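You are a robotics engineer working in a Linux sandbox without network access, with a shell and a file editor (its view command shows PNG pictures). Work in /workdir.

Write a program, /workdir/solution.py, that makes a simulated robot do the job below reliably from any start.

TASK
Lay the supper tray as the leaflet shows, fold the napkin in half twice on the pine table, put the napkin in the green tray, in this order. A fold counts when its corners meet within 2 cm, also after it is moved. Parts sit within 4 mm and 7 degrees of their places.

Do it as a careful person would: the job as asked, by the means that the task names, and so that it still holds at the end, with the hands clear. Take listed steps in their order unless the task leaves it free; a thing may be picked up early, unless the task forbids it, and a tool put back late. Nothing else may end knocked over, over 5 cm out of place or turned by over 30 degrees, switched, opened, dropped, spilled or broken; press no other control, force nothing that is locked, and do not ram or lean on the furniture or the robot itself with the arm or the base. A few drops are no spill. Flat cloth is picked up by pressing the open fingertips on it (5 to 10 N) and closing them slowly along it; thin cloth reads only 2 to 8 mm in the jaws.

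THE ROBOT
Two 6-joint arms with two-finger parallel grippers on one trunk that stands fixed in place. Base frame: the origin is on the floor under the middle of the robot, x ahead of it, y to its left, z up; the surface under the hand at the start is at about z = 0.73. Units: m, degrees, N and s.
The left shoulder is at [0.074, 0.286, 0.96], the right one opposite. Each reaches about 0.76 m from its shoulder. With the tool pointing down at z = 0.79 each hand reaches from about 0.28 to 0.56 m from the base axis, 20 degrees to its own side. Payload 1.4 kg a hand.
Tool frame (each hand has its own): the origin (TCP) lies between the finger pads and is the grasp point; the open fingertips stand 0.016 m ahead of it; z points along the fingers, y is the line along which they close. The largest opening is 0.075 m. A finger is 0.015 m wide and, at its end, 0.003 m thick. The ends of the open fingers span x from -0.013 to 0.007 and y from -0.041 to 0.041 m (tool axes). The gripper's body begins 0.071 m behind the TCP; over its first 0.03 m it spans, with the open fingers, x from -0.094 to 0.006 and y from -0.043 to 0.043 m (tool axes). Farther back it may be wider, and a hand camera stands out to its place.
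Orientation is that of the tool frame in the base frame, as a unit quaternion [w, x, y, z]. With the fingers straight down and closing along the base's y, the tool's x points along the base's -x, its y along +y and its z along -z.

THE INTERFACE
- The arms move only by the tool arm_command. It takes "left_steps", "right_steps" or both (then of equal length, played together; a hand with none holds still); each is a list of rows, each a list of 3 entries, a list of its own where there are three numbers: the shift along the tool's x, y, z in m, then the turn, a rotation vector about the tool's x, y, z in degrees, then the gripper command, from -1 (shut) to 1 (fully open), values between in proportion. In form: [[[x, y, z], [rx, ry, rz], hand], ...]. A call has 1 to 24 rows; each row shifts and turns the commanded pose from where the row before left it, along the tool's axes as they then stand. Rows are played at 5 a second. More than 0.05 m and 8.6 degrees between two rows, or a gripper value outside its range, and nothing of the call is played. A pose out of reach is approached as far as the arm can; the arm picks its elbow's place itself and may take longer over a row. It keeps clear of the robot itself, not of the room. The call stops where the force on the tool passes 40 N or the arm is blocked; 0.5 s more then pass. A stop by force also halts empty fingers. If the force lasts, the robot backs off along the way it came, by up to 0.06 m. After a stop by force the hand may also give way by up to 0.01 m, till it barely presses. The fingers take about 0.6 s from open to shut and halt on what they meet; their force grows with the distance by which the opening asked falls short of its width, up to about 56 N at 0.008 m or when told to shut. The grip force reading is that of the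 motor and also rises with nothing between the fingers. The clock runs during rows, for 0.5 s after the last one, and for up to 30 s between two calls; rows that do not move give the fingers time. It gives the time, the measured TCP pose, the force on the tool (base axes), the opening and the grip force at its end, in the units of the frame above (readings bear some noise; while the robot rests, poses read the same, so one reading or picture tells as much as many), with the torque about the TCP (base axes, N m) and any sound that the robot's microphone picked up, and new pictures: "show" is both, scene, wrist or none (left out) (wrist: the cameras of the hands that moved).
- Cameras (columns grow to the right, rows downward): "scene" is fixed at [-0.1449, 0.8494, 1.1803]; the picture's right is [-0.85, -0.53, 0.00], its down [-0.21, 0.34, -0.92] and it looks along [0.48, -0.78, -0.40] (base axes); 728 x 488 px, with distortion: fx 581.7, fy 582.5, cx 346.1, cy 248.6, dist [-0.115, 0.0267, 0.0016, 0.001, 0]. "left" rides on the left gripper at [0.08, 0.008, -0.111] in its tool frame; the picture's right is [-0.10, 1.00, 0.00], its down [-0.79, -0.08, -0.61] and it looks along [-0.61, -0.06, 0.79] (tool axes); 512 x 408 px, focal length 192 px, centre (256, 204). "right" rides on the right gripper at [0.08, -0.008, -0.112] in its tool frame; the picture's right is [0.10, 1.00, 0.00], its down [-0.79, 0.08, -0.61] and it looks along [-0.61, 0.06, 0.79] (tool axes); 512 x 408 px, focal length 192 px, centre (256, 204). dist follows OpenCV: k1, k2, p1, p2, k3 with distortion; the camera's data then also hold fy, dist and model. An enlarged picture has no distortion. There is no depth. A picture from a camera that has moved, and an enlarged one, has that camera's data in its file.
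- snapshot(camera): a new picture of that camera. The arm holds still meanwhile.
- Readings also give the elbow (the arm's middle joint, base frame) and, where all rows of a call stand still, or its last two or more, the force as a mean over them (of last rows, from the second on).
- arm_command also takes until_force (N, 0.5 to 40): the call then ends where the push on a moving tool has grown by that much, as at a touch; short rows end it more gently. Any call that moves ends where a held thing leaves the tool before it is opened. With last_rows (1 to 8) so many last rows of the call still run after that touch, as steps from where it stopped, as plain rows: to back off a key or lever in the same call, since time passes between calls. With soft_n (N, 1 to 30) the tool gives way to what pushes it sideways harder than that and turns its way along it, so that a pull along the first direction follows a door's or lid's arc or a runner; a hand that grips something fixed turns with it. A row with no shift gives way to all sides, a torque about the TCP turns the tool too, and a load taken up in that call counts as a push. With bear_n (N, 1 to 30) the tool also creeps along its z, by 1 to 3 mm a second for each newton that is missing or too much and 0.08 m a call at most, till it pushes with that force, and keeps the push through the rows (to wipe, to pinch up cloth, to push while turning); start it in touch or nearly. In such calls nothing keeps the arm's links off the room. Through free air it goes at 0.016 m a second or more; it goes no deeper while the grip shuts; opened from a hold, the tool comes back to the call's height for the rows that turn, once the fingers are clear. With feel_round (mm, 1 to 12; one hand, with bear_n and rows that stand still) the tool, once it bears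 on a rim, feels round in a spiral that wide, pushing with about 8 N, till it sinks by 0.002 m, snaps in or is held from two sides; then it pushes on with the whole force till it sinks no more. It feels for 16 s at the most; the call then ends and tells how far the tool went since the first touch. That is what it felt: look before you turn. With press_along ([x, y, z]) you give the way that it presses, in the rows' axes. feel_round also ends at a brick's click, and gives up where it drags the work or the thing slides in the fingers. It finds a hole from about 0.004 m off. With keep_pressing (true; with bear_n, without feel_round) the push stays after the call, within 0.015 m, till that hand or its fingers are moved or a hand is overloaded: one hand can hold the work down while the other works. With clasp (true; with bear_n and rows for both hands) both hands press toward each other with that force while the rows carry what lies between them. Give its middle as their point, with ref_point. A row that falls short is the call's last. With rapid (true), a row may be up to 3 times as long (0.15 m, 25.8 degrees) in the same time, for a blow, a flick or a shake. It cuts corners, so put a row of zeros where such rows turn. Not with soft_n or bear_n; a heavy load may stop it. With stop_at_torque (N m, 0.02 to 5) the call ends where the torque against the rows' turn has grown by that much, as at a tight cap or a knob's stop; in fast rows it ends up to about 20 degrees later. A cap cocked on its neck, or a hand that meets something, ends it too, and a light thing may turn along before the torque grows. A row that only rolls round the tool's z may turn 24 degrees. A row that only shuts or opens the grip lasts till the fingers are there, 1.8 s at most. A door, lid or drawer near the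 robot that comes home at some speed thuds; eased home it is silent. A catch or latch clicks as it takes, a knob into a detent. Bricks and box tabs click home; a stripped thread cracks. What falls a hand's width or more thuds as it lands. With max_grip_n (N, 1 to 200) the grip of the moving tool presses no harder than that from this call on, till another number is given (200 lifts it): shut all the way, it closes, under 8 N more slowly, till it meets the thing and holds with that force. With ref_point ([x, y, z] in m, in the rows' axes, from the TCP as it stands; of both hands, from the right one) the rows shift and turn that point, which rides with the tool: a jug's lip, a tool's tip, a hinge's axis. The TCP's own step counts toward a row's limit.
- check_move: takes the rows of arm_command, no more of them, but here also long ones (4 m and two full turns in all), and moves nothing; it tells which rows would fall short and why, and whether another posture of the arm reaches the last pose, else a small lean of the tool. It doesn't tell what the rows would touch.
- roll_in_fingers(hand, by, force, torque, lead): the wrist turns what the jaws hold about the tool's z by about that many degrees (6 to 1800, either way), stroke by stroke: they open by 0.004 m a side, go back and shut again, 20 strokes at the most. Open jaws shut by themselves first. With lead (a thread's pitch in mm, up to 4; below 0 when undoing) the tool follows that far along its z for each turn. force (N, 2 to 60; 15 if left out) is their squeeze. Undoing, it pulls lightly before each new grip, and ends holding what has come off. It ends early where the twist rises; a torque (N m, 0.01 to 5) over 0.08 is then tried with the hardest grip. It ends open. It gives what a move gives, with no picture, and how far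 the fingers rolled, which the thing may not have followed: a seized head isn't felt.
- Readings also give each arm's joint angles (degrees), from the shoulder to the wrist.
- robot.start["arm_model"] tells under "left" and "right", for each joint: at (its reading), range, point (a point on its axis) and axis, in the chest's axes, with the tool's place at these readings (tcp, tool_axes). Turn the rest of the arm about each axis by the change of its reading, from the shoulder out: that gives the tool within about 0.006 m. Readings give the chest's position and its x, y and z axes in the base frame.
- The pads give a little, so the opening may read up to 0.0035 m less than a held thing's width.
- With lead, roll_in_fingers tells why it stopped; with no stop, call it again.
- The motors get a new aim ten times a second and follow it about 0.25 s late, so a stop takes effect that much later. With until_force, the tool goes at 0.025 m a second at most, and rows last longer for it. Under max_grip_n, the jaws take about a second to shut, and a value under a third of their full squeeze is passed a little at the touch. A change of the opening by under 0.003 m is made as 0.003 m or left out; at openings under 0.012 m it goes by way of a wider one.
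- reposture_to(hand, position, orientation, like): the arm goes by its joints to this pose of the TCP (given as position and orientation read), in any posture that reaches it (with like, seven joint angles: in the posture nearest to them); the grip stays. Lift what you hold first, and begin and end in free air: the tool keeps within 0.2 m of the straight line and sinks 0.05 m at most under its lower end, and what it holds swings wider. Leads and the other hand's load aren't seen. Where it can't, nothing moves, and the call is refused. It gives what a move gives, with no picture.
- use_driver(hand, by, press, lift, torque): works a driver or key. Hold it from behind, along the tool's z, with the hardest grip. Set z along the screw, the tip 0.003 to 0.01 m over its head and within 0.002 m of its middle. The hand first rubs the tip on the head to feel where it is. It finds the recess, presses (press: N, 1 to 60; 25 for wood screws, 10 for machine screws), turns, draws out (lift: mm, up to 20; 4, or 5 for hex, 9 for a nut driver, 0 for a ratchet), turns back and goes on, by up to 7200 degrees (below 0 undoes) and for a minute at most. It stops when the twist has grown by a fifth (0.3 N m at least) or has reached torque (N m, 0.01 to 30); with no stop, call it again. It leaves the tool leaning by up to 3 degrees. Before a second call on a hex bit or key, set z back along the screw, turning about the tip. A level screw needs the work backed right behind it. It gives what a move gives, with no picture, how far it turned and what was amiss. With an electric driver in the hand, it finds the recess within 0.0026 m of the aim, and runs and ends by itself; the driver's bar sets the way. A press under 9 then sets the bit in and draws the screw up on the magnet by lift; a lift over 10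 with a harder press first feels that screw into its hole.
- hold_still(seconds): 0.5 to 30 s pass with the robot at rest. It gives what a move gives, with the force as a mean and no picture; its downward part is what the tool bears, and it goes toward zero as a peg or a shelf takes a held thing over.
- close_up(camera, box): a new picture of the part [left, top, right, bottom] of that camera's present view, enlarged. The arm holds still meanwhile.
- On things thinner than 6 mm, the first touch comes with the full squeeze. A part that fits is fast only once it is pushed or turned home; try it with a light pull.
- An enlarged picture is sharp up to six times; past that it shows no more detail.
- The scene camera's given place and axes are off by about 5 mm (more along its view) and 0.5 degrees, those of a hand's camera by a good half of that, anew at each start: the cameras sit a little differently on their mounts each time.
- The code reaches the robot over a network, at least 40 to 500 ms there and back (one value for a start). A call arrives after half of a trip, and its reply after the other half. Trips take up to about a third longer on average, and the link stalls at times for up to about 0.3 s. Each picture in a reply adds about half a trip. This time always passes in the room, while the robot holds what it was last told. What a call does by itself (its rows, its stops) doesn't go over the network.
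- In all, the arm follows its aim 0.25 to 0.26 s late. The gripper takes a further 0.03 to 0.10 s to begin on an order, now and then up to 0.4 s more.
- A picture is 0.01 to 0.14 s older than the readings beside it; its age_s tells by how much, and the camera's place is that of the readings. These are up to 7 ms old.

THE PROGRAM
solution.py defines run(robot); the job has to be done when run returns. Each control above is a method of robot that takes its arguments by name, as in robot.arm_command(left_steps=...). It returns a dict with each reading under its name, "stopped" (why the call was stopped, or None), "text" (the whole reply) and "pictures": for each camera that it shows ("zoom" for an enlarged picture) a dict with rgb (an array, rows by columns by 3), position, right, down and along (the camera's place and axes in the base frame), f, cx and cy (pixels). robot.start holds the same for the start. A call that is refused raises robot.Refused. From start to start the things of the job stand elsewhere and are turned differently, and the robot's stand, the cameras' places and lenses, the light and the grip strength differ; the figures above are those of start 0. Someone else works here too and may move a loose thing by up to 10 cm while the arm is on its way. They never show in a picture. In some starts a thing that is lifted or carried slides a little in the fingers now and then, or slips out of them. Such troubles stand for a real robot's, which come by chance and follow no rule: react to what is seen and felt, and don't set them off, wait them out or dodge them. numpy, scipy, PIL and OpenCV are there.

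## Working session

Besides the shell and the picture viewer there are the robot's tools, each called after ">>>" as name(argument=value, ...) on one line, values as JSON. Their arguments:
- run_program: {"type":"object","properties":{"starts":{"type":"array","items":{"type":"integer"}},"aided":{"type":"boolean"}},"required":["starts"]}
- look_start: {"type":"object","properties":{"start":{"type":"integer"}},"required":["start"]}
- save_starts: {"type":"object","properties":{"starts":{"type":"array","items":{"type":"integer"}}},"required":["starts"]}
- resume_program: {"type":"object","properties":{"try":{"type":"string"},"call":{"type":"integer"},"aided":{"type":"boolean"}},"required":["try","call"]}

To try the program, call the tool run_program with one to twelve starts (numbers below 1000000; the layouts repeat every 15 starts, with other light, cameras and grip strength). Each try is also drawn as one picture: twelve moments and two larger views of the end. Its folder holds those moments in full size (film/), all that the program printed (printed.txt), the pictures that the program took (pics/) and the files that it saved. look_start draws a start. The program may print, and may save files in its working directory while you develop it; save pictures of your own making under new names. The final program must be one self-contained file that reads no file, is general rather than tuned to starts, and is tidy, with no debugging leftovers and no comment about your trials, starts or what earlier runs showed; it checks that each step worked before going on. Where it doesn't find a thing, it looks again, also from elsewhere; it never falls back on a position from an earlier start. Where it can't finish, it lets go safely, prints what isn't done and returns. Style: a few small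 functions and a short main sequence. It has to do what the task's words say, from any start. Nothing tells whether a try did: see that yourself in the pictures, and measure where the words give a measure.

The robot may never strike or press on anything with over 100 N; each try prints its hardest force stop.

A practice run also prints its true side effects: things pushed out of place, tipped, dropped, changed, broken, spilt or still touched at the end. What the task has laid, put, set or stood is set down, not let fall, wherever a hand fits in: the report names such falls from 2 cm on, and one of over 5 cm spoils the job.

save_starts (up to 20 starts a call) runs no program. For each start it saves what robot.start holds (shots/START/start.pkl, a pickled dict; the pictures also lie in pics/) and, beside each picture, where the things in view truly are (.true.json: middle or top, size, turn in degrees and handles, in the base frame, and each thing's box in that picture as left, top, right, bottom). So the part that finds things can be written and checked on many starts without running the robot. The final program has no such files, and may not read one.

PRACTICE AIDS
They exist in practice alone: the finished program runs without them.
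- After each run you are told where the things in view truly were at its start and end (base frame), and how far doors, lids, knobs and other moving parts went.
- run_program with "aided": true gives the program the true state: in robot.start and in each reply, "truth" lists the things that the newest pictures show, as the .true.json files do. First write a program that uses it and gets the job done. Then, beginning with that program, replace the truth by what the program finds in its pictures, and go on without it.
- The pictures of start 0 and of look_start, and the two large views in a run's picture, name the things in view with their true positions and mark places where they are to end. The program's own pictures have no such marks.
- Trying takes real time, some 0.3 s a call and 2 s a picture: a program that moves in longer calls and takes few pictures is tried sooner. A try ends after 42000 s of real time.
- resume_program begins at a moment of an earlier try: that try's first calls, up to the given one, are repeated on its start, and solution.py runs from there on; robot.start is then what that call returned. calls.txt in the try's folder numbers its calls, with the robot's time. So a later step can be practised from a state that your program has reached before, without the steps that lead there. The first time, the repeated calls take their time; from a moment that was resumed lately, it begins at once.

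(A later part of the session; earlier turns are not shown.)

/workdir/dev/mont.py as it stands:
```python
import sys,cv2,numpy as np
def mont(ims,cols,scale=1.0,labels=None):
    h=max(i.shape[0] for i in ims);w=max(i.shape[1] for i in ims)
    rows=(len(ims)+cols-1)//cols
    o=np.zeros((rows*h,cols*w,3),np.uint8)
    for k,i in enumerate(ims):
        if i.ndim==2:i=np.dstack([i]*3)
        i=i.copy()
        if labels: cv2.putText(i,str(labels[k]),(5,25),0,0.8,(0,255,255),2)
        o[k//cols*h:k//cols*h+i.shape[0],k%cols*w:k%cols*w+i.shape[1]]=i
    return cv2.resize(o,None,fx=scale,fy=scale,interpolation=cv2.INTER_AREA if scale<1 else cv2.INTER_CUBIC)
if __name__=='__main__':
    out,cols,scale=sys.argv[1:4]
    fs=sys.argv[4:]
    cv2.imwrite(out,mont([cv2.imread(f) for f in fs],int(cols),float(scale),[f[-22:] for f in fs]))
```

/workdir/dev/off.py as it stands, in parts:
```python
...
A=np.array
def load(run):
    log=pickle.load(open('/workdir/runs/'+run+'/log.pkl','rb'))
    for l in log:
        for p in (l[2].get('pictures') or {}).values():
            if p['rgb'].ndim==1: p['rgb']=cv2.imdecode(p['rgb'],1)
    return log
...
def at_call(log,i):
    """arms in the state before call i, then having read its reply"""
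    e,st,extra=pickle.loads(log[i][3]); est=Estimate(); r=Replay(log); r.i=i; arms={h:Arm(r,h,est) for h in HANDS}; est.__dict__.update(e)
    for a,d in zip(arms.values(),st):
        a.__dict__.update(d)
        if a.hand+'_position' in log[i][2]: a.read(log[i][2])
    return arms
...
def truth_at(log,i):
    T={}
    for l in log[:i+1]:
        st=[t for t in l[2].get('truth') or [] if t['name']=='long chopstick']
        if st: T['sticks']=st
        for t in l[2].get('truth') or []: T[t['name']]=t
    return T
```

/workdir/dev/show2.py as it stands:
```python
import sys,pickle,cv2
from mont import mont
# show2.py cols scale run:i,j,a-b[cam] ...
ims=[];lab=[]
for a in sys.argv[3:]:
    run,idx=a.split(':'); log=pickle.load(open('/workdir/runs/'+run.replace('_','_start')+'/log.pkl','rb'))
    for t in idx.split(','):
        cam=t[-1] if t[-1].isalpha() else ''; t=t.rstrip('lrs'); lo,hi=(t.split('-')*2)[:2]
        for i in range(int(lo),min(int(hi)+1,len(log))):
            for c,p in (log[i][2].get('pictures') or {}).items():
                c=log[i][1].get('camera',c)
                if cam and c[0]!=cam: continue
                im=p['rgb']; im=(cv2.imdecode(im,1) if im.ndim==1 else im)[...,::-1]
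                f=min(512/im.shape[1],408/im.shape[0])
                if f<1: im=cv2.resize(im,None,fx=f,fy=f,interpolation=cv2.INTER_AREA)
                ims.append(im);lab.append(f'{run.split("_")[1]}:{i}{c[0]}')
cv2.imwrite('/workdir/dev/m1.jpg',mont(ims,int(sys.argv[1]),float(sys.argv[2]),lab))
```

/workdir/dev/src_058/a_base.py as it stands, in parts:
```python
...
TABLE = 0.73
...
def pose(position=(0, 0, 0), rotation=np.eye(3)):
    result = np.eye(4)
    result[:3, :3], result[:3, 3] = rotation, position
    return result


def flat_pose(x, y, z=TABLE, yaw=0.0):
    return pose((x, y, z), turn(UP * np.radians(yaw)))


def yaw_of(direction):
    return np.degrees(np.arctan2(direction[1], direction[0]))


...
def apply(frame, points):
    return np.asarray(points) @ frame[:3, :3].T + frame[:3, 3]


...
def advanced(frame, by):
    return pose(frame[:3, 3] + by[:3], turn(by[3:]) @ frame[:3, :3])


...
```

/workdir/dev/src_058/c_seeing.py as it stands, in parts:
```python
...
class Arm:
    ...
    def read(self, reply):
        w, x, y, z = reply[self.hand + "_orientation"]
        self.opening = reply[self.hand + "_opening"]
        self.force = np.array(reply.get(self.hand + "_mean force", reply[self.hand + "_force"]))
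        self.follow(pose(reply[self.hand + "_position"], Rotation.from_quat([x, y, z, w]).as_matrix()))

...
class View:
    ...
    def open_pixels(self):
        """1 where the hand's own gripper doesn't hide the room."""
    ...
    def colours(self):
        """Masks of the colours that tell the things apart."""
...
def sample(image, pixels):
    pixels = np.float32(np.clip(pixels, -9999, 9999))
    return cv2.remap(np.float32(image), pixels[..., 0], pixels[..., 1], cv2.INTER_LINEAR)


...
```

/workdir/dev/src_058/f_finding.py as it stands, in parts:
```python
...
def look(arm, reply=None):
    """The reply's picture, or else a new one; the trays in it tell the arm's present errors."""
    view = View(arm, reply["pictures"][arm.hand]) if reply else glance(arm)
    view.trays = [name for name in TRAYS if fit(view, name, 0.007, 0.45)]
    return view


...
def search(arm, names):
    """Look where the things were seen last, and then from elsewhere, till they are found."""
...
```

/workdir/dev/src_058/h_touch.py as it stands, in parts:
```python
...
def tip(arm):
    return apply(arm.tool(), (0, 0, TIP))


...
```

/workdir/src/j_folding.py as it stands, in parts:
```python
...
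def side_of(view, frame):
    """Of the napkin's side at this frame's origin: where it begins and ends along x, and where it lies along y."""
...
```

```bash
cd /workdir; python3 dev/nap.py 058 | grep -v 'ends\|gathered\|pinched\|inside\|held \|creased\|carried' | cut -c1-125
```

```text
== 230 layout 5
      Trying the second chopstick again: the fingers did not get round the second chopstick
      Trying the second chopstick again: the fingers did not get round the second chopstick
      HELD [1.9, 1.7] [8.7, 10.9]
  #310 FOLD1    c2-c1 [-3  7 -1] c3-c0 [-5  8 -1] top 0.744
  #328 pressed  c0 [ 686 -306  732] c1[-61 318   0] c2[-65 325  -1] c3[-5  8 -1] max 331 top 0.742
      HELD [2.6] [5.0]
  #339 scooped  c2-c1 [-3  2  0] c3-c0 [-6  3 -1] top 0.75
  #342 down     c0 [ 686 -295  731] c1[-34  80  25] c2[-34  81  14] c3[-7  7  0] max 90 top 0.777
  #346 FOLD2    c0 [ 694 -332  731] c1[-24  60  31] c2[-28  71  14] c3[-8  8  0] max 77 top 0.762
      Trying again: the napkin is out of reach
  #362 FOLD2    c0 [ 693 -324  731] c1[-26  60  32] c2[-31  72  15] c3[-9  7  0] max 79 top 0.763
      Trying again: the napkin is out of reach
  #378 FOLD2    c0 [ 690 -315  731] c1[-28  59  32] c2[-34  71  15] c3[-8  7  0] max 80 top 0.763
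      Trying again: the napkin is out of reach
  #394 FOLD2    c0 [ 689 -311  731] c1[-30  58  32] c2[-36  70  15] c3[-9  6  0] max 80 top 0.763
      Trying again: the napkin is out of reach
  #410 FOLD2    c0 [ 686 -309  731] c1[-29  59  32] c2[-36  72  16] c3[-9  7  0] max 82 top 0.763
      Trying again: the napkin is out of reach
  #426 FOLD2    c0 [ 686 -307  731] c1[-28  57  33] c2[-36  72  16] c3[-9  7  0] max 82 top 0.764
      Not done: putting the napkin in the green tray (the napkin is out of reach)
== 231 layout 6
      HELD [1.8, 1.8] [14.6, 9.4]
  #227 FOLD1    c2-c1 [-17  18   0] c3-c0 [-8 19  0] top 0.753
  #245 pressed  c0 [ 607 -309  731] c1[-29 321   0] c2[-46 338   0] c3[-8 19  0] max 341 top 0.745
      HELD [2.1] [6.1]
  #255 scooped  c2-c1 [-28   8 -13] c3-c0 [-8 18  0] top 0.754
  #258 down     c0 [ 607 -300  731] c1[-10  24  32] c2[-37  67  19] c3[-7 20  0] max 78 top 0.771
  #262 FOLD2    c0 [ 608 -300  731] c1[-6 11  2] c2[-26   3   8] c3[-8 20  0] max 27 top 0.76
      HELD 1.5
  #303 TRAY     c0 [503 147 736] c1[-2 20  2] c2[-22  17   3] c3[-6 23  0] max 27 top 0.757
== 234 layout 9
      HELD [1.6, 1.6] [8.6, 11.8]
  #252 FOLD1    c2-c1 [-12   6  -1] c3-c0 [-2 14  0] top 0.745
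  #270 pressed  c0 [ 680 -302  731] c1[-56 319   5] c2[-65 323   4] c3[-4 14  0] max 329 top 0.743
      HELD [1.6] [8.6]
  #281 scooped  c2-c1 [-13  -4   3] c3-c0 [-4 13  0] top 0.754
      HELD [2.4] [14.2]
  #294 scooped  c2-c1 [-11  -3  -5] c3-c0 [-7  9  0] top 0.763
  #297 down     c0 [ 679 -280  731] c1[-32  76  26] c2[-50  77  19] c3[-7 10  0] max 93 top 0.784
  #301 FOLD2    c0 [ 679 -280  731] c1[-6 -8  0] c2[-12  10   9] c3[-7 10  0] max 21 top 0.757
      HELD 2.4
  #344 TRAY     c0 [531 224 737] c1[-8  2  1] c2[-12  18   2] c3[-7 10 -1] max 21 top 0.75
== 235 layout 10
  #223 smoothed c0 [ 724 -247  731] c1[ -7 322   0] c2[-324  323    0] c3[-321    2    0] max 457 top 0.733
      Trying again: the napkin does not lie flat under the hands
      HELD [1.6, 1.6] [13.3, 13.0]
  #244 FOLD1    c2-c1 [-4  7  0] c3-c0 [-2  7 -1] top 0.745
  #262 pressed  c0 [ 664 -302  732] c1[-65 317   0] c2[-69 324   0] c3[-2  7 -1] max 331 top 0.743
      HELD [2.7] [6.5]
  #273 scooped  c2-c1 [-4  3  0] c3-c0 [-3  4 -1] top 0.752
  #275 down     c0 [ 663 -293  732] c1[-42  88  17] c2[-43  85   4] c3[-4  7 -1] max 98 top 0.772
  #279 FOLD2    c0 [ 663 -293  731] c1[5 1 1] c2[1 9 3] c3[-4  7  0] max 10 top 0.754
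      HELD 2.0
  #320 TRAY     c0 [487 118 737] c1[2 5 0] c2[ 1 15  2] c3[-2  8 -1] max 15 top 0.757
== 237 layout 12
      HELD [2.0, 1.8] [9.0, 12.4]
  #238 FOLD1    c2-c1 [-4  7  0] c3-c0 [-3  7 -1] top 0.743
  #256 pressed  c0 [ 544 -300  732] c1[  1 324   0] c2[ -1 329  -1] c3[-3  7 -1] max 329 top 0.745
      HELD [6.8] [5.0]
  #267 scooped  c2-c1 [-1  4 -1] c3-c0 [-3  5 -1] top 0.758
      HELD [3.0] [8.4]
  #279 scooped  c2-c1 [-4  3 -2] c3-c0 [-3  3 -1] top 0.754
  #282 down     c0 [ 543 -283  732] c1[-16  82  28] c2[-21  81  11] c3[-4  6 -1] max 88 top 0.768
  #286 FOLD2    c0 [ 544 -283  731] c1[ 1 -6  1] c2[-2  2  3] c3[-4  6  0] max 13 top 0.756
      HELD 2.1
  #327 TRAY     c0 [512 157 736] c1[0 4 1] c2[-6 12  3] c3[-8  7  0] max 13 top 0.757
== 242 layout 2
      Trying again: the napkin does not come to lie flat and free
      HELD [1.9, 1.9] [11.2, 12.4]
  #319 FOLD1    c2-c1 [-4  6 -1] c3-c0 [-6 10  0] top 0.745
  #337 pressed  c0 [ 611 -302  731] c1[-28 322   1] c2[-30 328   0] c3[-6 11  0] max 329 top 0.744
      HELD [2.2] [9.5]
  #348 scooped  c2-c1 [ 1  3 -2] c3-c0 [-7  7  0] top 0.756
  #351 down     c0 [ 612 -296  731] c1[-27  81  26] c2[-31  83  15] c3[-8 13  0] max 89 top 0.771
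  #355 FOLD2    c0 [ 612 -296  731] c1[  0 -10   0] c2[-1  3  7] c3[-8 13  0] max 24 top 0.755
      HELD 1.9
  #396 TRAY     c0 [450 146 736] c1[ 2 -1  1] c2[ 3 18  3] c3[-9 14  0] max 19 top 0.765
== 244 layout 4
      Trying the relish dish again: the relish dish is no longer there
      Trying again: the napkin does not come to lie flat and free
      HELD [0.0, 1.7] [13.1, 9.5]
  #364 smoothed c0 [ 713 -161  731] c1[-15 322   0] c2[-322  295    0] c3[-286   -9    0] max 436 top 0.744
      Trying again: the fingers do not hold the napkin's middle line
      HELD [2.0, 1.7] [7.9, 8.4]
  #386 FOLD1    c2-c1 [-10  -1  -1] c3-c0 [-6  8  0] top 0.745
  #404 pressed  c0 [ 663 -292  731] c1[-63 317   1] c2[-71 316   0] c3[-6  8  0] max 323 top 0.744
      HELD [2.0] [9.4]
  #414 scooped  c2-c1 [  9   8 -26] c3-c0 [-5  7  0] top 0.758
      HELD [2.0] [7.9]
  #427 scooped  c2-c1 [ -7  12 -30] c3-c0 [-6  4 -1] top 0.764
  #430 down     c0 [ 660 -274  732] c1[-58  77  38] c2[-65  80   5] c3[-7  5 -1] max 103 top 0.781
  #434 FOLD2    c0 [ 660 -274  732] c1[-70  51  33] c2[-63  78  13] c3[-7  5 -1] max 101 top 0.765
      HELD 0.0
      HELD 0.0
      Trying again: a pose is out of reach
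  #468 FOLD2    c0 [ 670 -291  732] c1[-75  45  31] c2[-69  73  11] c3[-7  4 -1] max 101 top 0.763
      HELD 0.0
      HELD 0.0
      Trying again: a pose is out of reach
  #502 FOLD2    c0 [ 680 -308  732] c1[-78  39  30] c2[-75  67  11] c3[-7  4 -1] max 101 top 0.762
      HELD 0.0
      HELD 0.0
      Trying again: a pose is out of reach
  #537 FOLD2    c0 [ 688 -326  732] c1[-79  36  30] c2[-77  64  11] c3[-7  4 -1] max 100 top 0.762
      Trying again: the napkin is out of reach
  #553 FOLD2    c0 [ 687 -324  732] c1[-79  36  30] c2[-78  63  10] c3[-7  4 -1] max 100 top 0.762
      Trying again: the napkin is out of reach
  #569 FOLD2    c0 [ 687 -322  732] c1[-79  35  30] c2[-78  63  11] c3[-7  4 -1] max 100 top 0.762
      Not done: putting the napkin in the green tray (the napkin is out of reach)
== 245 layout 5
      Trying the first chopstick again: the fingers did not get round the first chopstick
      Trying the first chopstick again: the fingers did not get round the first chopstick
      HELD [1.9, 1.6] [9.7, 10.2]
  #325 FOLD1    c2-c1 [-2  7 -1] c3-c0 [-3  7 -1] top 0.745
  #343 pressed  c0 [ 683 -305  732] c1[-56 317   0] c2[-59 324  -1] c3[-4  7 -1] max 329 top 0.743
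      HELD [3.2] [5.7]
  #354 scooped  c2-c1 [ 5  3 -1] c3-c0 [-5  2 -1] top 0.753
  #357 down     c0 [ 683 -297  731] c1[-41  79  15] c2[-32  81   7] c3[-6  6  0] max 90 top 0.783
  #361 FOLD2    c0 [ 683 -297  731] c1[ 2 -3  1] c2[ 2 13  4] c3[-6  6  0] max 16 top 0.752
      Trying again: the napkin is out of reach
  #379 FOLD2    c0 [ 683 -293  731] c1[1 1 1] c2[ 2 17  4] c3[-6  7  0] max 17 top 0.753
      HELD 1.9
  #420 TRAY     c0 [495 236 737] c1[-1  5  0] c2[-1 20  2] c3[-7  8 -1] max 20 top 0.758
== 246 layout 6
      HELD [1.9, 1.9] [8.9, 10.5]
  #220 smoothed c0 [ 650 -228  731] c1[ 35 315   0] c2[-217  365    0] c3[-284   52    0] max 424 top 0.756
      Trying again: the fingers do not hold the napkin's middle line
  #234 smoothed c0 [ 651 -241  731] c1[ 61 316   0] c2[-244  374    0] c3[-294   60    0] max 446 top 0.745
      Trying again: the napkin does not lie flat under the hands
  #248 smoothed c0 [ 665 -229  731] c1[ 41 318   0] c2[-256  365    0] c3[-309   50    0] max 445 top 0.746
      Trying again: the napkin does not lie flat under the hands
      HELD [2.6, 1.9] [9.7, 11.8]
  #269 smoothed c0 [ 665 -223  731] c1[ 19 312   0] c2[-249  353    0] c3[-304   37    0] max 431 top 0.754
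      Trying again: the fingers do not hold the napkin's middle line
      HELD [2.2, 1.9] [7.8, 13.1]
  #290 smoothed c0 [ 661 -231  731] c1[ 42 307   0] c2[-217  366    0] c3[-304   58    0] max 426 top 0.746
      Trying again: the fingers do not hold the napkin's middle line
      HELD [2.2, 1.9] [10.4, 10.2]
  #310 smoothed c0 [ 672 -221  731] c1[ 19 309   0] c2[-265  342    0] c3[-292   24    0] max 432 top 0.747
      Not done: the first fold, the second fold, putting the napkin in the green tray (the fingers do not hold the napkin's m
== 250 layout 10
      Trying the relish dish again: the relish dish is no longer there
      HELD [1.7, 1.7] [6.9, 10.6]
  #236 FOLD1    c2-c1 [-42  15   1] c3-c0 [-8 24  0] top 0.745
  #254 pressed  c0 [ 663 -295  731] c1[-73 315   0] c2[-105  328    0] c3[-8 21  0] max 344 top 0.743
      HELD [1.5] [8.7]
  #265 scooped  c2-c1 [-35  10 -12] c3-c0 [-9 19  0] top 0.749
      HELD [2.3] [7.4]
  #278 scooped  c2-c1 [-45  -4 -20] c3-c0 [-11  14   0] top 0.759
  #281 down     c0 [ 662 -273  731] c1[-14  20  43] c2[-67  55  22] c3[-11  15   0] max 89 top 0.777
  #285 FOLD2    c0 [ 662 -273  731] c1[-9 -1  1] c2[-44  -8  10] c3[-11  15   0] max 45 top 0.766
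      HELD 2.1
  #326 TRAY     c0 [494 115 736] c1[-8  3  1] c2[-35   9   3] c3[-4 18  0] max 36 top 0.758
== 257 layout 2
      HELD [1.7, 1.9] [12.1, 10.5]
  #225 FOLD1    c2-c1 [-4  2 -1] c3-c0 [-5  4 -1] top 0.746
  #243 pressed  c0 [ 605 -303  732] c1[-19 323   0] c2[-22 325  -1] c3[-5  4 -1] max 325 top 0.743
      HELD [2.4] [8.1]
  #254 scooped  c2-c1 [-3  0  0] c3-c0 [-5  3 -1] top 0.753
  #257 down     c0 [ 605 -296  732] c1[-27  81  24] c2[-29  78  11] c3[-5  5 -1] max 88 top 0.77
  #261 FOLD2    c0 [ 605 -296  732] c1[-4 -9  0] c2[-7  2  2] c3[-5  6 -1] max 15 top 0.757
      HELD 1.7
  #302 TRAY     c0 [452 154 736] c1[-5 -2  2] c2[-7 10  3] c3[-8  7  0] max 12 top 0.755
== 259 layout 4
      Trying again: the napkin does not come to lie flat and free
  #388 smoothed c0 [ 730 -159  731] c1[-31 320   1] c2[-303  320    4] c3[-321    5    0] max 440 top 0.745
      Trying again: the napkin does not lie flat under the hands
  #426 smoothed c0 [ 730 -163  731] c1[-31 321   0] c2[-303  322    4] c3[-321    8    0] max 442 top 0.744
      Trying again: the napkin does not lie flat under the hands
  #464 smoothed c0 [ 733 -158  731] c1[-38 320   0] c2[-306  315    4] c3[-321    1    0] max 439 top 0.745
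      Trying again: the napkin does not lie flat under the hands
  #514 smoothed c0 [ 732 -160  731] c1[-49 319   1] c2[-305  317    4] c3[-321    3    0] max 439 top 0.747
      Trying again: the napkin does not lie flat under the hands
  #552 smoothed c0 [ 731 -169  731] c1[-32 321   0] c2[-304  322    4] c3[-321    9    0] max 442 top 0.746
      Trying again: the napkin does not lie flat under the hands
  #578 smoothed c0 [ 730 -167  731] c1[-30 320   1] c2[-303  320    4] c3[-321    6    0] max 440 top 0.746
      Not done: the first fold, the second fold, putting the napkin in the green tray (the napkin does not lie flat under the
```

```bash
cd /workdir/dev; cat t95.py; python3 t95.py 058 042 | cut -c1-170
```

```text
import glob,re,ast,numpy as np,sys
for g in sys.argv[1:]:
  for d in sorted(glob.glob('/workdir/runs/%s_start*'%g)):
    t=open(d+'/out.txt').read(); s=int(d.split('start')[-1])
    for m in re.finditer(r'napkin gathered (\[\[.*\]\])',t):
        before=re.findall(r'side (?:left|right) (\S+) (\S+)',t[:m.start()])[-2:]
        rest=t[m.end():]; h=re.search(r'HELD (.*)',rest)[1]; p=re.search(r'napkin pinched (\[\[.*\]\])',rest); after=re.findall(r'side (?:left|right) (\S+) (\S+)',rest[p.end():])[:2]
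        c=np.array(ast.literal_eval(p[1]))*1e3; g_=np.array(ast.literal_eval(m[1]))*1e3
        nxt=re.search(r'napkin (gathered|FOLD1|smoothed) (\[\[.*\]\])',rest); nxt=nxt or (0,"smoothed",p[1]); f=np.array(ast.literal_eval(nxt[2]))*1e3
        u=(f[1]-f[0])/np.linalg.norm(f[1]-f[0]); R=np.array([[u[1],-u[0]],[u[0],u[1]]])
        res='c2 %s c3 %s'%((R@(f[2]-f[1])[:2]).round().astype(int),(R@(f[3]-f[0])[:2]).round().astype(int)) if nxt[1]=='FOLD1' else 'REJECT'
        L=lambda c:'%d/%d'%(np.linalg.norm(c[1]-c[2]),np.linalg.norm(c[0]-c[3]))
        print(s,'L%d'%(s%15),'len',*[int(b)-int(a) for a,b in before],'g',L(g_),'p',L(c),h.replace(' ',''),'seen',*['%s,%s'%a for a in after],res)
230 L5 len 314 320 g 290/297 p 288/279 [1.9,1.7][8.7,10.9] seen -143,135 -141,133 c2 [-2  7] c3 [-3  9]
231 L6 len 317 316 g 283/287 p 274/278 [1.8,1.8][14.6,9.4] seen -62,143 -140,140 c2 [-16  19] c3 [-7 20]
234 L9 len 327 319 g 287/293 p 286/282 [1.6,1.6][8.6,11.8] seen -150,142 -142,140 c2 [-11   8] c3 [ 0 14]
235 L10 len 318 318 g 289/290 p 287/281 [1.6,1.6][13.3,13.0] seen -86,138 -141,138 c2 [-3  8] c3 [-1  7]
237 L12 len 321 323 g 289/290 p 286/281 [2.0,1.8][9.0,12.4] seen -143,143 -145,139 c2 [-4  7] c3 [-3  7]
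242 L2 len 317 314 g 284/293 p 284/276 [1.9,1.9][11.2,12.4] seen -147,141 -139,141 c2 [-4  6] c3 [-5 10]
244 L4 len 322 318 g 292/289 p 302/277 [0.0,1.7][13.1,9.5] seen -160,153 -146,137 REJECT
244 L4 len 325 315 g 288/288 p 282/278 [2.0,1.7][7.9,8.4] seen -153,142 -147,138 c2 [-10   1] c3 [-4  9]
245 L5 len 322 320 g 297/287 p 286/280 [1.9,1.6][9.7,10.2] seen -142,136 -141,137 c2 [-1  7] c3 [-2  7]
246 L6 len 319 317 g 281/286 p 247/278 [1.9,1.9][8.9,10.5] seen -54,124 -142,139 REJECT
246 L6 len 317 316 g 283/282 p 271/279 [2.6,1.9][9.7,11.8] seen -144,126 -143,138 REJECT
246 L6 len 312 317 g 283/284 p 238/284 [2.2,1.9][7.8,13.1] seen -120,127 -144,139 REJECT
246 L6 len 314 316 g 277/285 p 264/278 [2.2,1.9][10.4,10.2] seen -143,126 -143,139 REJECT
250 L10 len 317 321 g 288/287 p 285/281 [1.7,1.7][6.9,10.6] seen -81,146 -141,134 c2 [-39  22] c3 [-4 25]
257 L2 len 321 325 g 288/290 p 284/279 [1.7,1.9][12.1,10.5] seen -147,138 -146,138 c2 [-4  2] c3 [-5  4]
210 L0 len 324 325 g 291/289 p 287/280 [1.7,1.7][10.7,13.2] seen -145,145 -141,142 c2 [-7  8] c3 [-2 11]
211 L1 len 322 320 g 288/290 p 286/279 [1.6,2.0][10.2,11.8] seen -145,143 -145,140 c2 [-3  7] c3 [-2  7]
212 L2 len 324 318 g 286/289 p 284/282 [1.7,1.7][13.1,10.8] seen -151,141 -145,142 c2 [-6  1] c3 [-1 13]
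213 L3 len 320 318 g 290/286 p 283/278 [1.5,1.9][11.6,10.4] seen -144,141 -144,139 c2 [-7  7] c3 [-5  8]
214 L4 len 316 318 g 282/288 p 281/282 [2.0,1.7][6.9,13.6] seen -159,139 -145,136 c2 [-13  20] c3 [ 0 25]
216 L6 len 319 310 g 290/266 p 286/237 [1.5,2.3][6.6,11.4] seen -65,135 -129,123 REJECT
216 L6 len 321 312 g 288/273 p 284/242 [1.9,1.9][9.4,5.8] seen -141,139 -127,132 REJECT
216 L6 len 311 322 g 276/286 p 284/265 [1.9,1.9][6.2,9.9] seen -137,138 -139,138 c2 [-4  9] c3 [-7 12]
218 L8 len 320 322 g 289/289 p 289/282 [1.8,1.8][11.8,10.2] seen -146,142 -145,139 c2 [-3  6] c3 [-1  7]
219 L9 len 321 321 g 288/287 p 285/281 [1.9,1.8][7.5,11.3] seen -144,142 -143,139 c2 [-2  6] c3 [-1  7]
220 L10 len 318 319 g 288/289 p 284/275 [1.9,1.7][9.5,9.4] seen -84,148 -137,130 REJECT
220 L10 len 315 315 g 288/289 p 285/271 [1.9,1.9][14.0,9.8] seen -89,135 -138,132 REJECT
220 L10 len 315 317 g 287/284 p 274/278 [1.9,1.7][7.8,10.8] seen -80,135 -142,137 c2 [-7 14] c3 [-8 30]
223 L13 len 317 321 g 287/287 p 285/282 [1.6,1.6][11.7,11.1] seen -144,142 -144,139 c2 [-4  6] c3 [-4  6]
227 L2 len 317 322 g 285/291 p 283/276 [1.8,1.8][12.5,11.1] seen -145,140 -148,141 c2 [-5  7] c3 [-6 10]
229 L4 len 320 326 g 287/294 p 282/280 [1.9,1.9][8.3,11.6] seen -152,142 -148,139 REJECT
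229 L4 len 324 323 g 285/289 p 282/281 [1.8,1.7][9.7,12.1] seen -152,143 -147,141 c2 [-2  4] c3 [-4  8]
```

```bash
cd /workdir/dev; awk '/NOTE strip/{f=1} f{print} /FOLD1/{exit}' ../runs/058_start250/out.txt | grep -v 'fit \|reaching . 0 1\|reaching left 0 1\|reaching right 0 1' | cut -c1-190 | head -48
```

```text
   NOTE strip [ 0.186 -0.134] 12
   reaching left 0 -4.09
   reaching left 6 0.76
   reaching right 1 0.79
#225 t=284.4 {'show': 'wrist'}  l14 [0.57  0.072 0.795] F[-3.8, 1.8, 0.0] o=53.6 g=0 r14 [ 0.551 -0.231  0.794] F[-0.2, 0.7, -0.2] o=54.7 g=0
   side left -163 154
   reaching left 7 0.12
   side right -159 162
   reaching right 2 0.82
#226 t=286.4 {'max_grip_n': 200}  l2 [0.568 0.077 0.768] F[-1.2, 0.6, 0.8] o=53.6 g=0 r2 [ 0.556 -0.228  0.767] F[4.9, 0.7, -0.5] o=54.7 g=0
   NOTE above [ 2. -1.  5.] [ 1. -0.  2.]
#227 t=288.9   l6 [0.564 0.079 0.744] F[-0.9, 0.6, 11.9] o=52.4 g=0 r6 [ 0.556 -0.228  0.745] F[1.0, 1.2, 11.4] o=53.4 g=0
   drift press [-2.1  0.7  3.2][0.6 0.9 0.4] [ 0.9 -0.4  2.2][-0.1  0.1 -0.4]
#228 t=292.0   l6 [0.564 0.079 0.744] F[-0.9, -0.7, 9.8] o=21.5 g=1 r6 [ 0.554 -0.229  0.745] F[0.2, 0.2, 8.8] o=21.3 g=2
  napkin gathered [[0.698, -0.257, 0.731], [0.714, 0.066, 0.731], [0.426, 0.087, 0.731], [0.411, -0.236, 0.731]] 0.748 0.93
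   drift ease [-2.3 -0.6  0.5][-0.   0.8  0.1] [-1.  -0.6  0.2][-0.3  0.5 -0.3]
#229 t=293.6   l4 [0.564 0.078 0.75 ] F[1.8, -0.6, 0.1] o=21.3 g=0 r4 [ 0.555 -0.228  0.751] F[1.6, -0.3, -0.5] o=21.1 g=0
#230 t=294.7   l1 [0.562 0.077 0.749] F[-3.8, 1.4, 1.6] o=21.3 g=0 r1 [ 0.556 -0.228  0.753] F[0.1, 0.3, -0.1] o=21.1 g=0
   steer [-1.4 -0.8 -2.6] [ 0.4 -0.2  0.2]
#231 t=296.3 {'show': 'wrist'}  l3 [0.564 0.08  0.749] F[-0.5, 0.0, -0.7] o=1.7 g=58 r3 [ 0.556 -0.228  0.754] F[-0.5, 0.6, -0.3] o=1.7 g=58
   HELD [1.7, 1.7] [6.9, 10.6]
  napkin pinched [[0.695, -0.259, 0.731], [0.719, 0.063, 0.731], [0.435, 0.09, 0.731], [0.415, -0.231, 0.731]] 0.751 0.91
   side left -81 146
   side right -141 134
   NOTE strip run 16
   reaching right 0 0.77
   reaching right 2 0.9
#232 t=301.6   l19 [0.653 0.042 0.907] F[-0.6, 0.2, 0.5] o=1.7 g=58 r19 [ 0.708 -0.262  0.902] F[4.3, 1.0, 0.0] o=1.7 g=58
   reaching left 9 0.66
   reaching right 0 0.87
   reaching right 0 0.77
   reaching right 0 0.69
   reaching right 0 0.64
   reaching right 3 0.54
#233 t=306.4   l19 [ 0.459 -0.002  0.754] F[1.0, 0.6, 0.5] o=1.7 g=58 r19 [ 0.514 -0.304  0.754] F[0.3, 0.1, 0.7] o=1.7 g=58
#234 t=307.5   l1 [ 0.456 -0.002  0.755] F[2.5, -0.5, -0.5] o=15.8 g=0 r1 [ 0.511 -0.305  0.754] F[0.4, 0.1, -0.6] o=15.8 g=0
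#235 t=309.5   l6 [ 0.455 -0.002  0.827] F[-0.2, -0.7, -0.1] o=15.8 g=0 r6 [ 0.512 -0.305  0.827] F[2.2, -1.0, -0.9] o=15.8 g=0
#236 t=313.2 {'show': 'wrist'}  l15 [0.368 0.064 1.027] F[0.2, 0.8, -0.3] o=74.9 g=0 r15 [ 0.366 -0.244  1.024] F[0.6, -0.1, -0.5] o=75.0 g=0
   corners [[616, 27], [445, 5], [512, -319], [671, -296]] [1, 1, 1, 1]
  napkin seen [[0.666, -0.301, 0.731], [0.61, 0.017, 0.731], [0.568, 0.032, 0.732], [0.658, -0.277, 0.731]] 0.745 0.56
  napkin FOLD1 [[0.666, -0.301, 0.731], [0.61, 0.017, 0.731], [0.568, 0.032, 0.732], [0.658, -0.277, 0.731]] 0.745 0.56
```

```bash
cd /workdir/dev; python3 show2.py 3 1.05 058_250:225l,231l,231r,236r 058_235:239-244l
```

```text
(no output)
```

View /workdir/dev/m1.jpg

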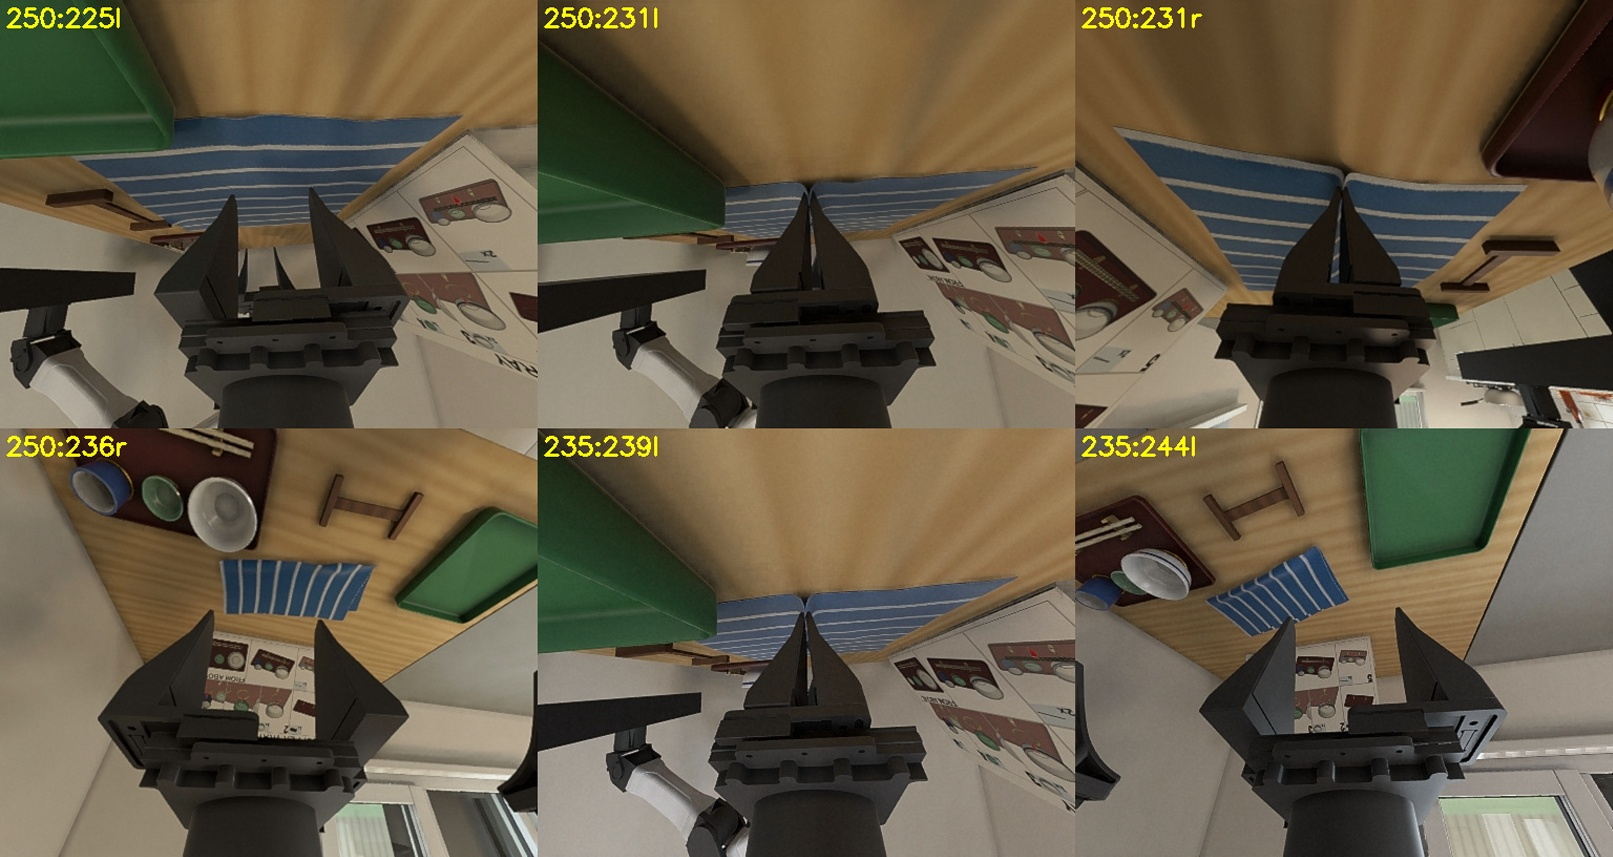

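```bash
cd /workdir/dev; cat off.py; cat ../src/b_models.py | sed -n 1,60p
```

```text
"""offline helpers: exec the sources, draw fits"""
import glob,pickle,sys,time,json
from mont import mont
SHOWN=[];VERB=[True]
def TRACE(kind,*a):
    if kind=='fit':
        view,name,mean,points,pixels,found,matched,res=a
        TRACE.last=(name,len(found),int(found.sum()),int(matched),round(float(np.median(abs(res))),2))
        if VERB[0]: print('   fit',*TRACE.last)
        if not hasattr(view,'im'): view.im=cv2.resize(np.uint8(np.clip(view.rgb[...,::-1],0,255)),None,fx=2,fy=2,interpolation=cv2.INTER_CUBIC); SHOWN.append(view.im)
        u=view.pixels(apply(view.arm.estimate.where(name,mean),points),view.camera(mean))
        for p,q,f in zip(u,pixels,found):
            cv2.circle(view.im,tuple(np.int32(p*2+1).tolist()),2 if view.f<250 else 5,(255,255,0) if f else (255,0,255),-1)
            if f: cv2.circle(view.im,tuple(np.int32(q*2+1).tolist()),1,(0,0,255),-1)
    elif VERB[0]: print('  ',kind,*a)
for f in sorted(glob.glob('/workdir/src/*.py')): exec(compile(open(f).read(),f,'exec'))
np.set_printoptions(linewidth=200,suppress=True,precision=4)
A=np.array
def load(run):
    log=pickle.load(open('/workdir/runs/'+run+'/log.pkl','rb'))
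    for l in log:
        for p in (l[2].get('pictures') or {}).values():
            if p['rgb'].ndim==1: p['rgb']=cv2.imdecode(p['rgb'],1)
    return log
def arm_str(a):
    e=a.estimate.get(a.hand); return ' '.join(str(np.round(v,1)) for v in(np.degrees(e[:6]),e[6:9]*1e3,e[9:12]*1e3,e[12:15]*1e3,np.degrees(e[15:])))
class Replay:
    class Refused(Exception): pass
    def __init__(s,log): s.log=log; s.i=0; s.start=log[0][2]
    def __getattr__(s,n):
        def f(**k):
            s.i+=1; assert s.log[s.i][0]==n,(s.i,n,s.log[s.i][0]); return s.log[s.i][2]
        return f
def at_call(log,i):
    """arms in the state before call i, then having read its reply"""
    e,st,extra=pickle.loads(log[i][3]); est=Estimate(); r=Replay(log); r.i=i; arms={h:Arm(r,h,est) for h in HANDS}; est.__dict__.update(e)
    for a,d in zip(arms.values(),st):
        a.__dict__.update(d)
        if a.hand+'_position' in log[i][2]: a.read(log[i][2])
    return arms
def view_at(log,i,h=None):
    arms=at_call(log,i); h=log[i][1].get('camera',h); P=log[i][2]['pictures']
    return View(arms[h],P.get('zoom') or P[h])
def truth_at(log,i):
    T={}
    for l in log[:i+1]:
        st=[t for t in l[2].get('truth') or [] if t['name']=='long chopstick']
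        if st: T['sticks']=st
        for t in l[2].get('truth') or []: T[t['name']]=t
    return T
# ---------------------------------------------------------------- what things look like

class Edge(namedtuple("Edge", "rows outward colour top_only")):
    """The outermost of some rows of points, one under the other; its colour falls off outward.

    With top_only it counts only where the topmost row is outermost.
    """

    def seen_from(self, camera):
        rays = self.rows - camera[:3, 3]
        outermost = np.arctan2(np.sum(rays * self.outward, axis=2), -rays[..., 2]).argmax(axis=0)
        points = self.rows[outermost, np.arange(len(outermost))]
        return points, np.cross(UP, self.outward), ~(self.top_only & (outermost > 0))


class Silhouette(namedtuple("Silhouette", "body cover colour")):
    """The outline of a convex body, where another one does not cover it."""

    def seen_from(self, camera):
        def flat(points):
            local = apply(np.linalg.inv(camera), points)
            return np.float32(1000 * local[:, :2] / local[:, 2:])

        corners = self.body[cv2.convexHull(flat(self.body), clockwise=True, returnPoints=False).ravel()]
        points = np.concatenate([np.linspace(a, b, 1 + int(np.linalg.norm(b - a) / 0.004), endpoint=False)
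                                 for a, b in zip(corners, np.roll(corners, -1, axis=0))])
        ways, cover = np.roll(points, -1, axis=0) - points, cv2.convexHull(flat(self.cover))
        shown = [cv2.pointPolygonTest(cover, point.tolist(), True) < -5 for point in flat(points + ways / 2)]
        return points + ways / 2, unit(ways), np.array(shown)


PINE_WARMTH, PINE_TINT, PINE_LIGHT = 0.39, 0.04, 115
CONTRAST = {
    "red": lambda r, g, b: r - 1.6 * g + 0.45 * b,
    "gold": lambda r, g, b: g - 0.6 * b,
    "green": lambda r, g, b: (1.5 * g - r - 0.5 * b) * 70 / (g + 60),
    "celadon": lambda r, g, b: 1.6 * g - r,
    "navy": lambda r, g, b: b - r,
    "white": lambda r, g, b: np.minimum(r, b),
}


def lathed(profile):
    return np.concatenate([circle(radius) + z * UP for radius, z in profile])


def round_edge(profile, colour, top_only=False, centre=(0, 0), sense=1):
    return Edge(lathed(profile).reshape(len(profile), -1, 3) + (*centre, 0), sense * circle(1.0), colour, top_only)


def straight_edges(corners, heights, colour, trim, top_only=False):
    """The sides of an anticlockwise polygon, without its corners."""
    corners, edges = np.pad(corners, ((0, 0), (0, 1))), []
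    for a, b in zip(corners, np.roll(corners, -1, axis=0)):
        along, count = unit(b - a), max(6, int(np.linalg.norm(b - a) / 0.008))
        rows = np.array([np.linspace(a + trim * along, b - trim * along, count) + z * UP for z in heights])
        edges.append(Edge(rows, np.tile(np.cross(along, UP), (count, 1)), colour, top_only))
    return edges
```

```bash
cd /workdir/dev; cat > t100.py <<'E'
exec(open("off.py").read())
import re,ast
VERB[0]=False
from scipy import optimize
def stripes(view, frame):
    camera, side = view.camera(), view.arm.side
    patch = np.stack(np.meshgrid(np.arange(-0.13, 0.131, 0.004), -side * np.arange(0.01, 0.22, 0.001), [0], indexing="ij"), -1)[:, :, 0]
    blue = view.colours()["blue"]
    free = view.open_pixels() * cv2.morphologyEx(np.float32(blue), cv2.MORPH_CLOSE, np.ones((13, 1)))
    pale = np.log((view.rgb[..., 0] + 6) / (view.rgb[..., 2] + 6))
    def blur(p):
        roll, yaw = p
        pixels = view.pixels(apply(frame @ flat_pose(0, 0, 0, yaw), patch), advanced(camera, np.r_[0, 0, 0, np.radians(roll) * frame[:3, 1]]))
        w, v = sample(free, pixels), sample(pale, pixels)
        v = v - np.sum(w * v) / w.sum()
        return -np.sum(np.sum(w * v, axis=0) ** 2 / (w.sum(axis=0) + 1)) / np.sum(w * v ** 2)
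    c = min(itertools.product(np.arange(-3, 3.1, .5), np.arange(-5, 5.1, 1)), key=blur)
    r = optimize.minimize(blur, c, method='Nelder-Mead', options=dict(initial_simplex=A(c) + [[0, 0], [.3, 0], [0, .5]], xatol=.02, fatol=1e-3))
    return r.x, -r.fun
for g in sys.argv[1:]:
  for d in sorted(glob.glob('/workdir/runs/%s_start*'%g)):
    t=open(d+'/out.txt').read(); s=int(d.split('start')[-1]); log=None
    for m in re.finditer(r'napkin gathered (\[\[.*\]\])',t):
        log=log or load(d.split('/')[-1])
        c=int(re.findall(r"^#(\d+) .*'show': 'wrist'",t[:m.start()],re.M)[-1])
        rest=t[m.end():]; nxt=re.search(r'napkin (gathered|FOLD1|smoothed) (\[\[.*\]\])',rest)
        f=A(ast.literal_eval(nxt[2]))*1e3; u=(f[1]-f[0])/np.linalg.norm(f[1]-f[0]); R=A([[u[1],-u[0]],[u[0],u[1]]])
        res='c2 %s c3 %s'%((R@(f[2]-f[1])[:2]).round().astype(int),(R@(f[3]-f[0])[:2]).round().astype(int)) if nxt[1]=='FOLD1' else 'REJECT'
        arms=at_call(log,c); T=A(truth_at(log,c)['napkin']['own_corners']); out=[]
        yaw=yaw_of(tip(arms['left'])-tip(arms['right']))-90
        for h,a in arms.items():
            v=look(a,log[c][2]); F=flat_pose(*tip(a)[:2],TABLE+.001,yaw)@pose((0,a.side*.016,0))
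            n0,f0,_=side_of(v,F); (roll,dy),q=stripes(v,F); cam=v.camera(); hh=cam[2,3]-TABLE; tp=tip(a)
            a.estimate.mean[a.estimate.slots[a.slack][3:]]+=np.radians(roll)*F[:3,1]
            n1,f1,_=side_of(v,F); shift=((n1+f1)/2-(tip(a)-tp)@F[:3,0]-(n0+f0)/2)*1e3
            ty=yaw_of((T[1]-T[2]) if h=='left' else (T[0]-T[3]))
            out.append('%s h%3d tr%d roll %4.1f yaw %4.1f q %.2f len %d shift %4.1f'%(h[0],hh*1e3,len(v.trays),roll,yaw+dy-ty,q,(f1-n1)*1e3,shift))
        print(s,'L%-2d'%(s%15),' | '.join(out),res,flush=True)
E
time python3 t100.py 058 042
```

```text
230 L5  l h135 tr2 roll -2.7 yaw -3.2 q 0.71 len 313 shift 13.1 | r h129 tr1 roll  2.4 yaw -5.0 q 0.91 len 320 shift -10.3 c2 [-2  7] c3 [-3  9]
231 L6  l h111 tr2 roll  0.9 yaw  5.0 q 0.70 len 318 shift -5.0 | r h173 tr1 roll  2.0 yaw -2.3 q 0.79 len 318 shift -6.4 c2 [-16  19] c3 [-7 20]
234 L9  l h154 tr1 roll  2.8 yaw  1.6 q 0.75 len 331 shift -11.2 | r h164 tr1 roll  2.9 yaw -3.2 q 0.89 len 317 shift -12.1 c2 [-11   8] c3 [ 0 14]
235 L10 l h108 tr2 roll  3.3 yaw -3.6 q 0.46 len 317 shift -17.1 | r h165 tr1 roll  2.8 yaw -4.1 q 0.89 len 321 shift -11.4 c2 [-3  8] c3 [-1  7]
237 L12 l h145 tr2 roll  2.1 yaw  0.5 q 0.75 len 322 shift -9.3 | r h168 tr1 roll  2.6 yaw -4.0 q 0.85 len 322 shift -9.5 c2 [-4  7] c3 [-3  7]
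242 L2  l h174 tr1 roll  1.9 yaw  1.7 q 0.82 len 319 shift -7.1 | r h180 tr1 roll  3.8 yaw -3.5 q 0.85 len 317 shift -13.9 c2 [-4  6] c3 [-5 10]
244 L4  l h170 tr0 roll 12.5 yaw  5.8 q 0.72 len 349 shift -50.2 | r h148 tr1 roll  7.9 yaw -10.4 q 0.85 len 325 shift -30.9 REJECT
244 L4  l h167 tr0 roll 14.8 yaw  7.0 q 0.72 len 359 shift -58.7 | r h158 tr1 roll 11.1 yaw -12.4 q 0.71 len 329 shift -42.3 c2 [-10   1] c3 [-4  9]
245 L5  l h148 tr0 roll  3.1 yaw  2.6 q 0.74 len 326 shift -13.1 | r h134 tr1 roll  2.5 yaw -4.9 q 0.89 len 321 shift -10.8 c2 [-1  7] c3 [-2  7]
246 L6  l h113 tr2 roll -0.4 yaw -2.4 q 0.80 len 319 shift  1.7 | r h173 tr1 roll -2.6 yaw  2.1 q 0.77 len 317 shift  9.1 REJECT
246 L6  l h112 tr2 roll  0.2 yaw  3.9 q 0.41 len 316 shift -0.7 | r h178 tr1 roll -0.8 yaw  0.9 q 0.85 len 315 shift  3.2 REJECT
246 L6  l h118 tr2 roll  0.9 yaw -3.4 q 0.49 len 309 shift -4.1 | r h171 tr1 roll -0.3 yaw  0.6 q 0.86 len 316 shift  0.7 REJECT
246 L6  l h127 tr2 roll  1.1 yaw  0.3 q 0.64 len 313 shift -4.8 | r h172 tr1 roll  0.6 yaw -0.3 q 0.84 len 315 shift -2.3 REJECT
250 L10 l h110 tr2 roll  3.7 yaw -5.7 q 0.53 len 315 shift -17.6 | r h161 tr1 roll  2.7 yaw -3.9 q 0.87 len 319 shift -10.8 c2 [-39  22] c3 [-4 25]
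257 L2  l h175 tr1 roll  2.8 yaw  2.5 q 0.76 len 322 shift -10.0 | r h170 tr1 roll  6.4 yaw -5.2 q 0.89 len 332 shift -23.9 c2 [-4  2] c3 [-5  4]
210 L0  l h173 tr1 roll  4.1 yaw  2.1 q 0.70 len 327 shift -15.0 | r h165 tr1 roll  2.3 yaw -2.5 q 0.88 len 322 shift -9.1 c2 [-7  8] c3 [-2 11]
211 L1  l h172 tr0 roll  3.2 yaw  0.9 q 0.74 len 324 shift -12.2 | r h167 tr1 roll  2.9 yaw -4.1 q 0.85 len 321 shift -10.3 c2 [-3  7] c3 [-2  7]
212 L2  l h175 tr1 roll  2.8 yaw  1.5 q 0.73 len 326 shift -10.5 | r h163 tr1 roll  3.1 yaw -2.1 q 0.85 len 319 shift -11.8 c2 [-6  1] c3 [-1 13]
213 L3  l h174 tr1 roll  5.6 yaw  3.0 q 0.75 len 326 shift -21.3 | r h169 tr1 roll  3.5 yaw -4.2 q 0.87 len 320 shift -12.0 c2 [-7  7] c3 [-5  8]
214 L4  l h156 tr0 roll 13.7 yaw 12.1 q 0.80 len 324 shift -43.2 | r h131 tr0 roll -3.1 yaw  0.6 q 0.89 len 322 shift 13.6 c2 [-13  20] c3 [ 0 25]
216 L6  l h111 tr1 roll  0.0 yaw  4.3 q 0.45 len 317 shift -0.1 | r h140 tr1 roll -1.2 yaw  3.9 q 0.75 len 310 shift  4.7 REJECT
216 L6  l h141 tr2 roll -1.8 yaw -3.0 q 0.81 len 320 shift  8.0 | r h127 tr0 roll  1.7 yaw  2.8 q 0.70 len 311 shift -7.0 REJECT
216 L6  l h130 tr2 roll  3.0 yaw  2.9 q 0.89 len 315 shift -14.0 | r h141 tr0 roll  2.9 yaw -3.5 q 0.80 len 320 shift -12.9 c2 [-4  9] c3 [-7 12]
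218 L8  l h175 tr1 roll 12.1 yaw  6.4 q 0.75 len 351 shift -48.6 | r h175 tr1 roll  2.1 yaw -2.8 q 0.87 len 321 shift -7.5 c2 [-3  6] c3 [-1  7]
219 L9  l h147 tr1 roll  3.0 yaw  2.0 q 0.70 len 325 shift -14.0 | r h162 tr1 roll  2.7 yaw -3.4 q 0.91 len 321 shift -10.6 c2 [-2  6] c3 [-1  7]
220 L10 l h115 tr1 roll  2.0 yaw  2.0 q 0.66 len 316 shift -9.6 | r h121 tr2 roll  2.2 yaw -5.5 q 0.58 len 317 shift -10.5 REJECT
220 L10 l h110 tr1 roll  2.8 yaw -3.8 q 0.59 len 314 shift -14.6 | r h139 tr2 roll 12.4 yaw -14.8 q 0.92 len 333 shift -53.9 REJECT
220 L10 l h117 tr1 roll -3.0 yaw -2.1 q 0.79 len 321 shift 15.5 | r h170 tr1 roll  3.7 yaw -4.3 q 0.88 len 318 shift -13.7 c2 [-7 14] c3 [-8 30]
223 L13 l h170 tr1 roll  3.5 yaw  1.6 q 0.75 len 320 shift -12.6 | r h170 tr1 roll  2.9 yaw -4.1 q 0.89 len 321 shift -10.4 c2 [-4  6] c3 [-4  6]
227 L2  l h173 tr1 roll  3.0 yaw  1.7 q 0.61 len 320 shift -10.5 | r h165 tr1 roll  1.7 yaw -1.7 q 0.89 len 321 shift -6.3 c2 [-5  7] c3 [-6 10]
229 L4  l h167 tr1 roll  4.3 yaw  2.0 q 0.77 len 324 shift -16.0 | r h152 tr1 roll  2.5 yaw -4.3 q 0.87 len 325 shift -10.1 REJECT
229 L4  l h156 tr1 roll  2.3 yaw  0.7 q 0.66 len 324 shift -8.7 | r h144 tr1 roll  8.9 yaw -10.7 q 0.88 len 334 shift -38.2 c2 [-2  4] c3 [-4  8]
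real	0m28.511s
user	0m35.947s
sys	0m1.301s
```

```bash
cd /workdir/dev; cat > t101.py <<'E'
exec(open("off.py").read())
VERB[0]=False
ims=[];lab=[]
for run,c in (('058_start250',225),('058_start257',None),('058_start237',None)):
    import re
    t=open('/workdir/runs/'+run+'/out.txt').read(); log=load(run)
    c=int(re.findall(r"^#(\d+) .*'show': 'wrist'",t[:t.index('napkin gathered')],re.M)[-1])
    arms=at_call(log,c); yaw=yaw_of(tip(arms['left'])-tip(arms['right']))-90
    for h,a in arms.items():
        v=look(a,log[c][2]); F=flat_pose(*tip(a)[:2],TABLE+.001,yaw)@pose((0,a.side*.016,0))
        patch = np.stack(np.meshgrid(np.arange(-0.19, 0.19, 0.00075), -a.side * np.arange(-0.03, 0.35, 0.00075), [0]), -1)[:, :, 0]
        px=v.pixels(apply(F,patch)); im=sample(v.rgb,px)*(.5+.5*sample(v.open_pixels(),px))[...,None]*1.3
        im[::40]=im[::40]*.5+A([128,0,0]); ims.append(np.uint8(np.clip(im[...,::-1],0,255)).copy()); lab.append(run[-3:]+h[0])
cv2.imwrite('m1.jpg',mont(ims,3,1,lab))
E
python3 t101.py
```

```text
(no output)
```

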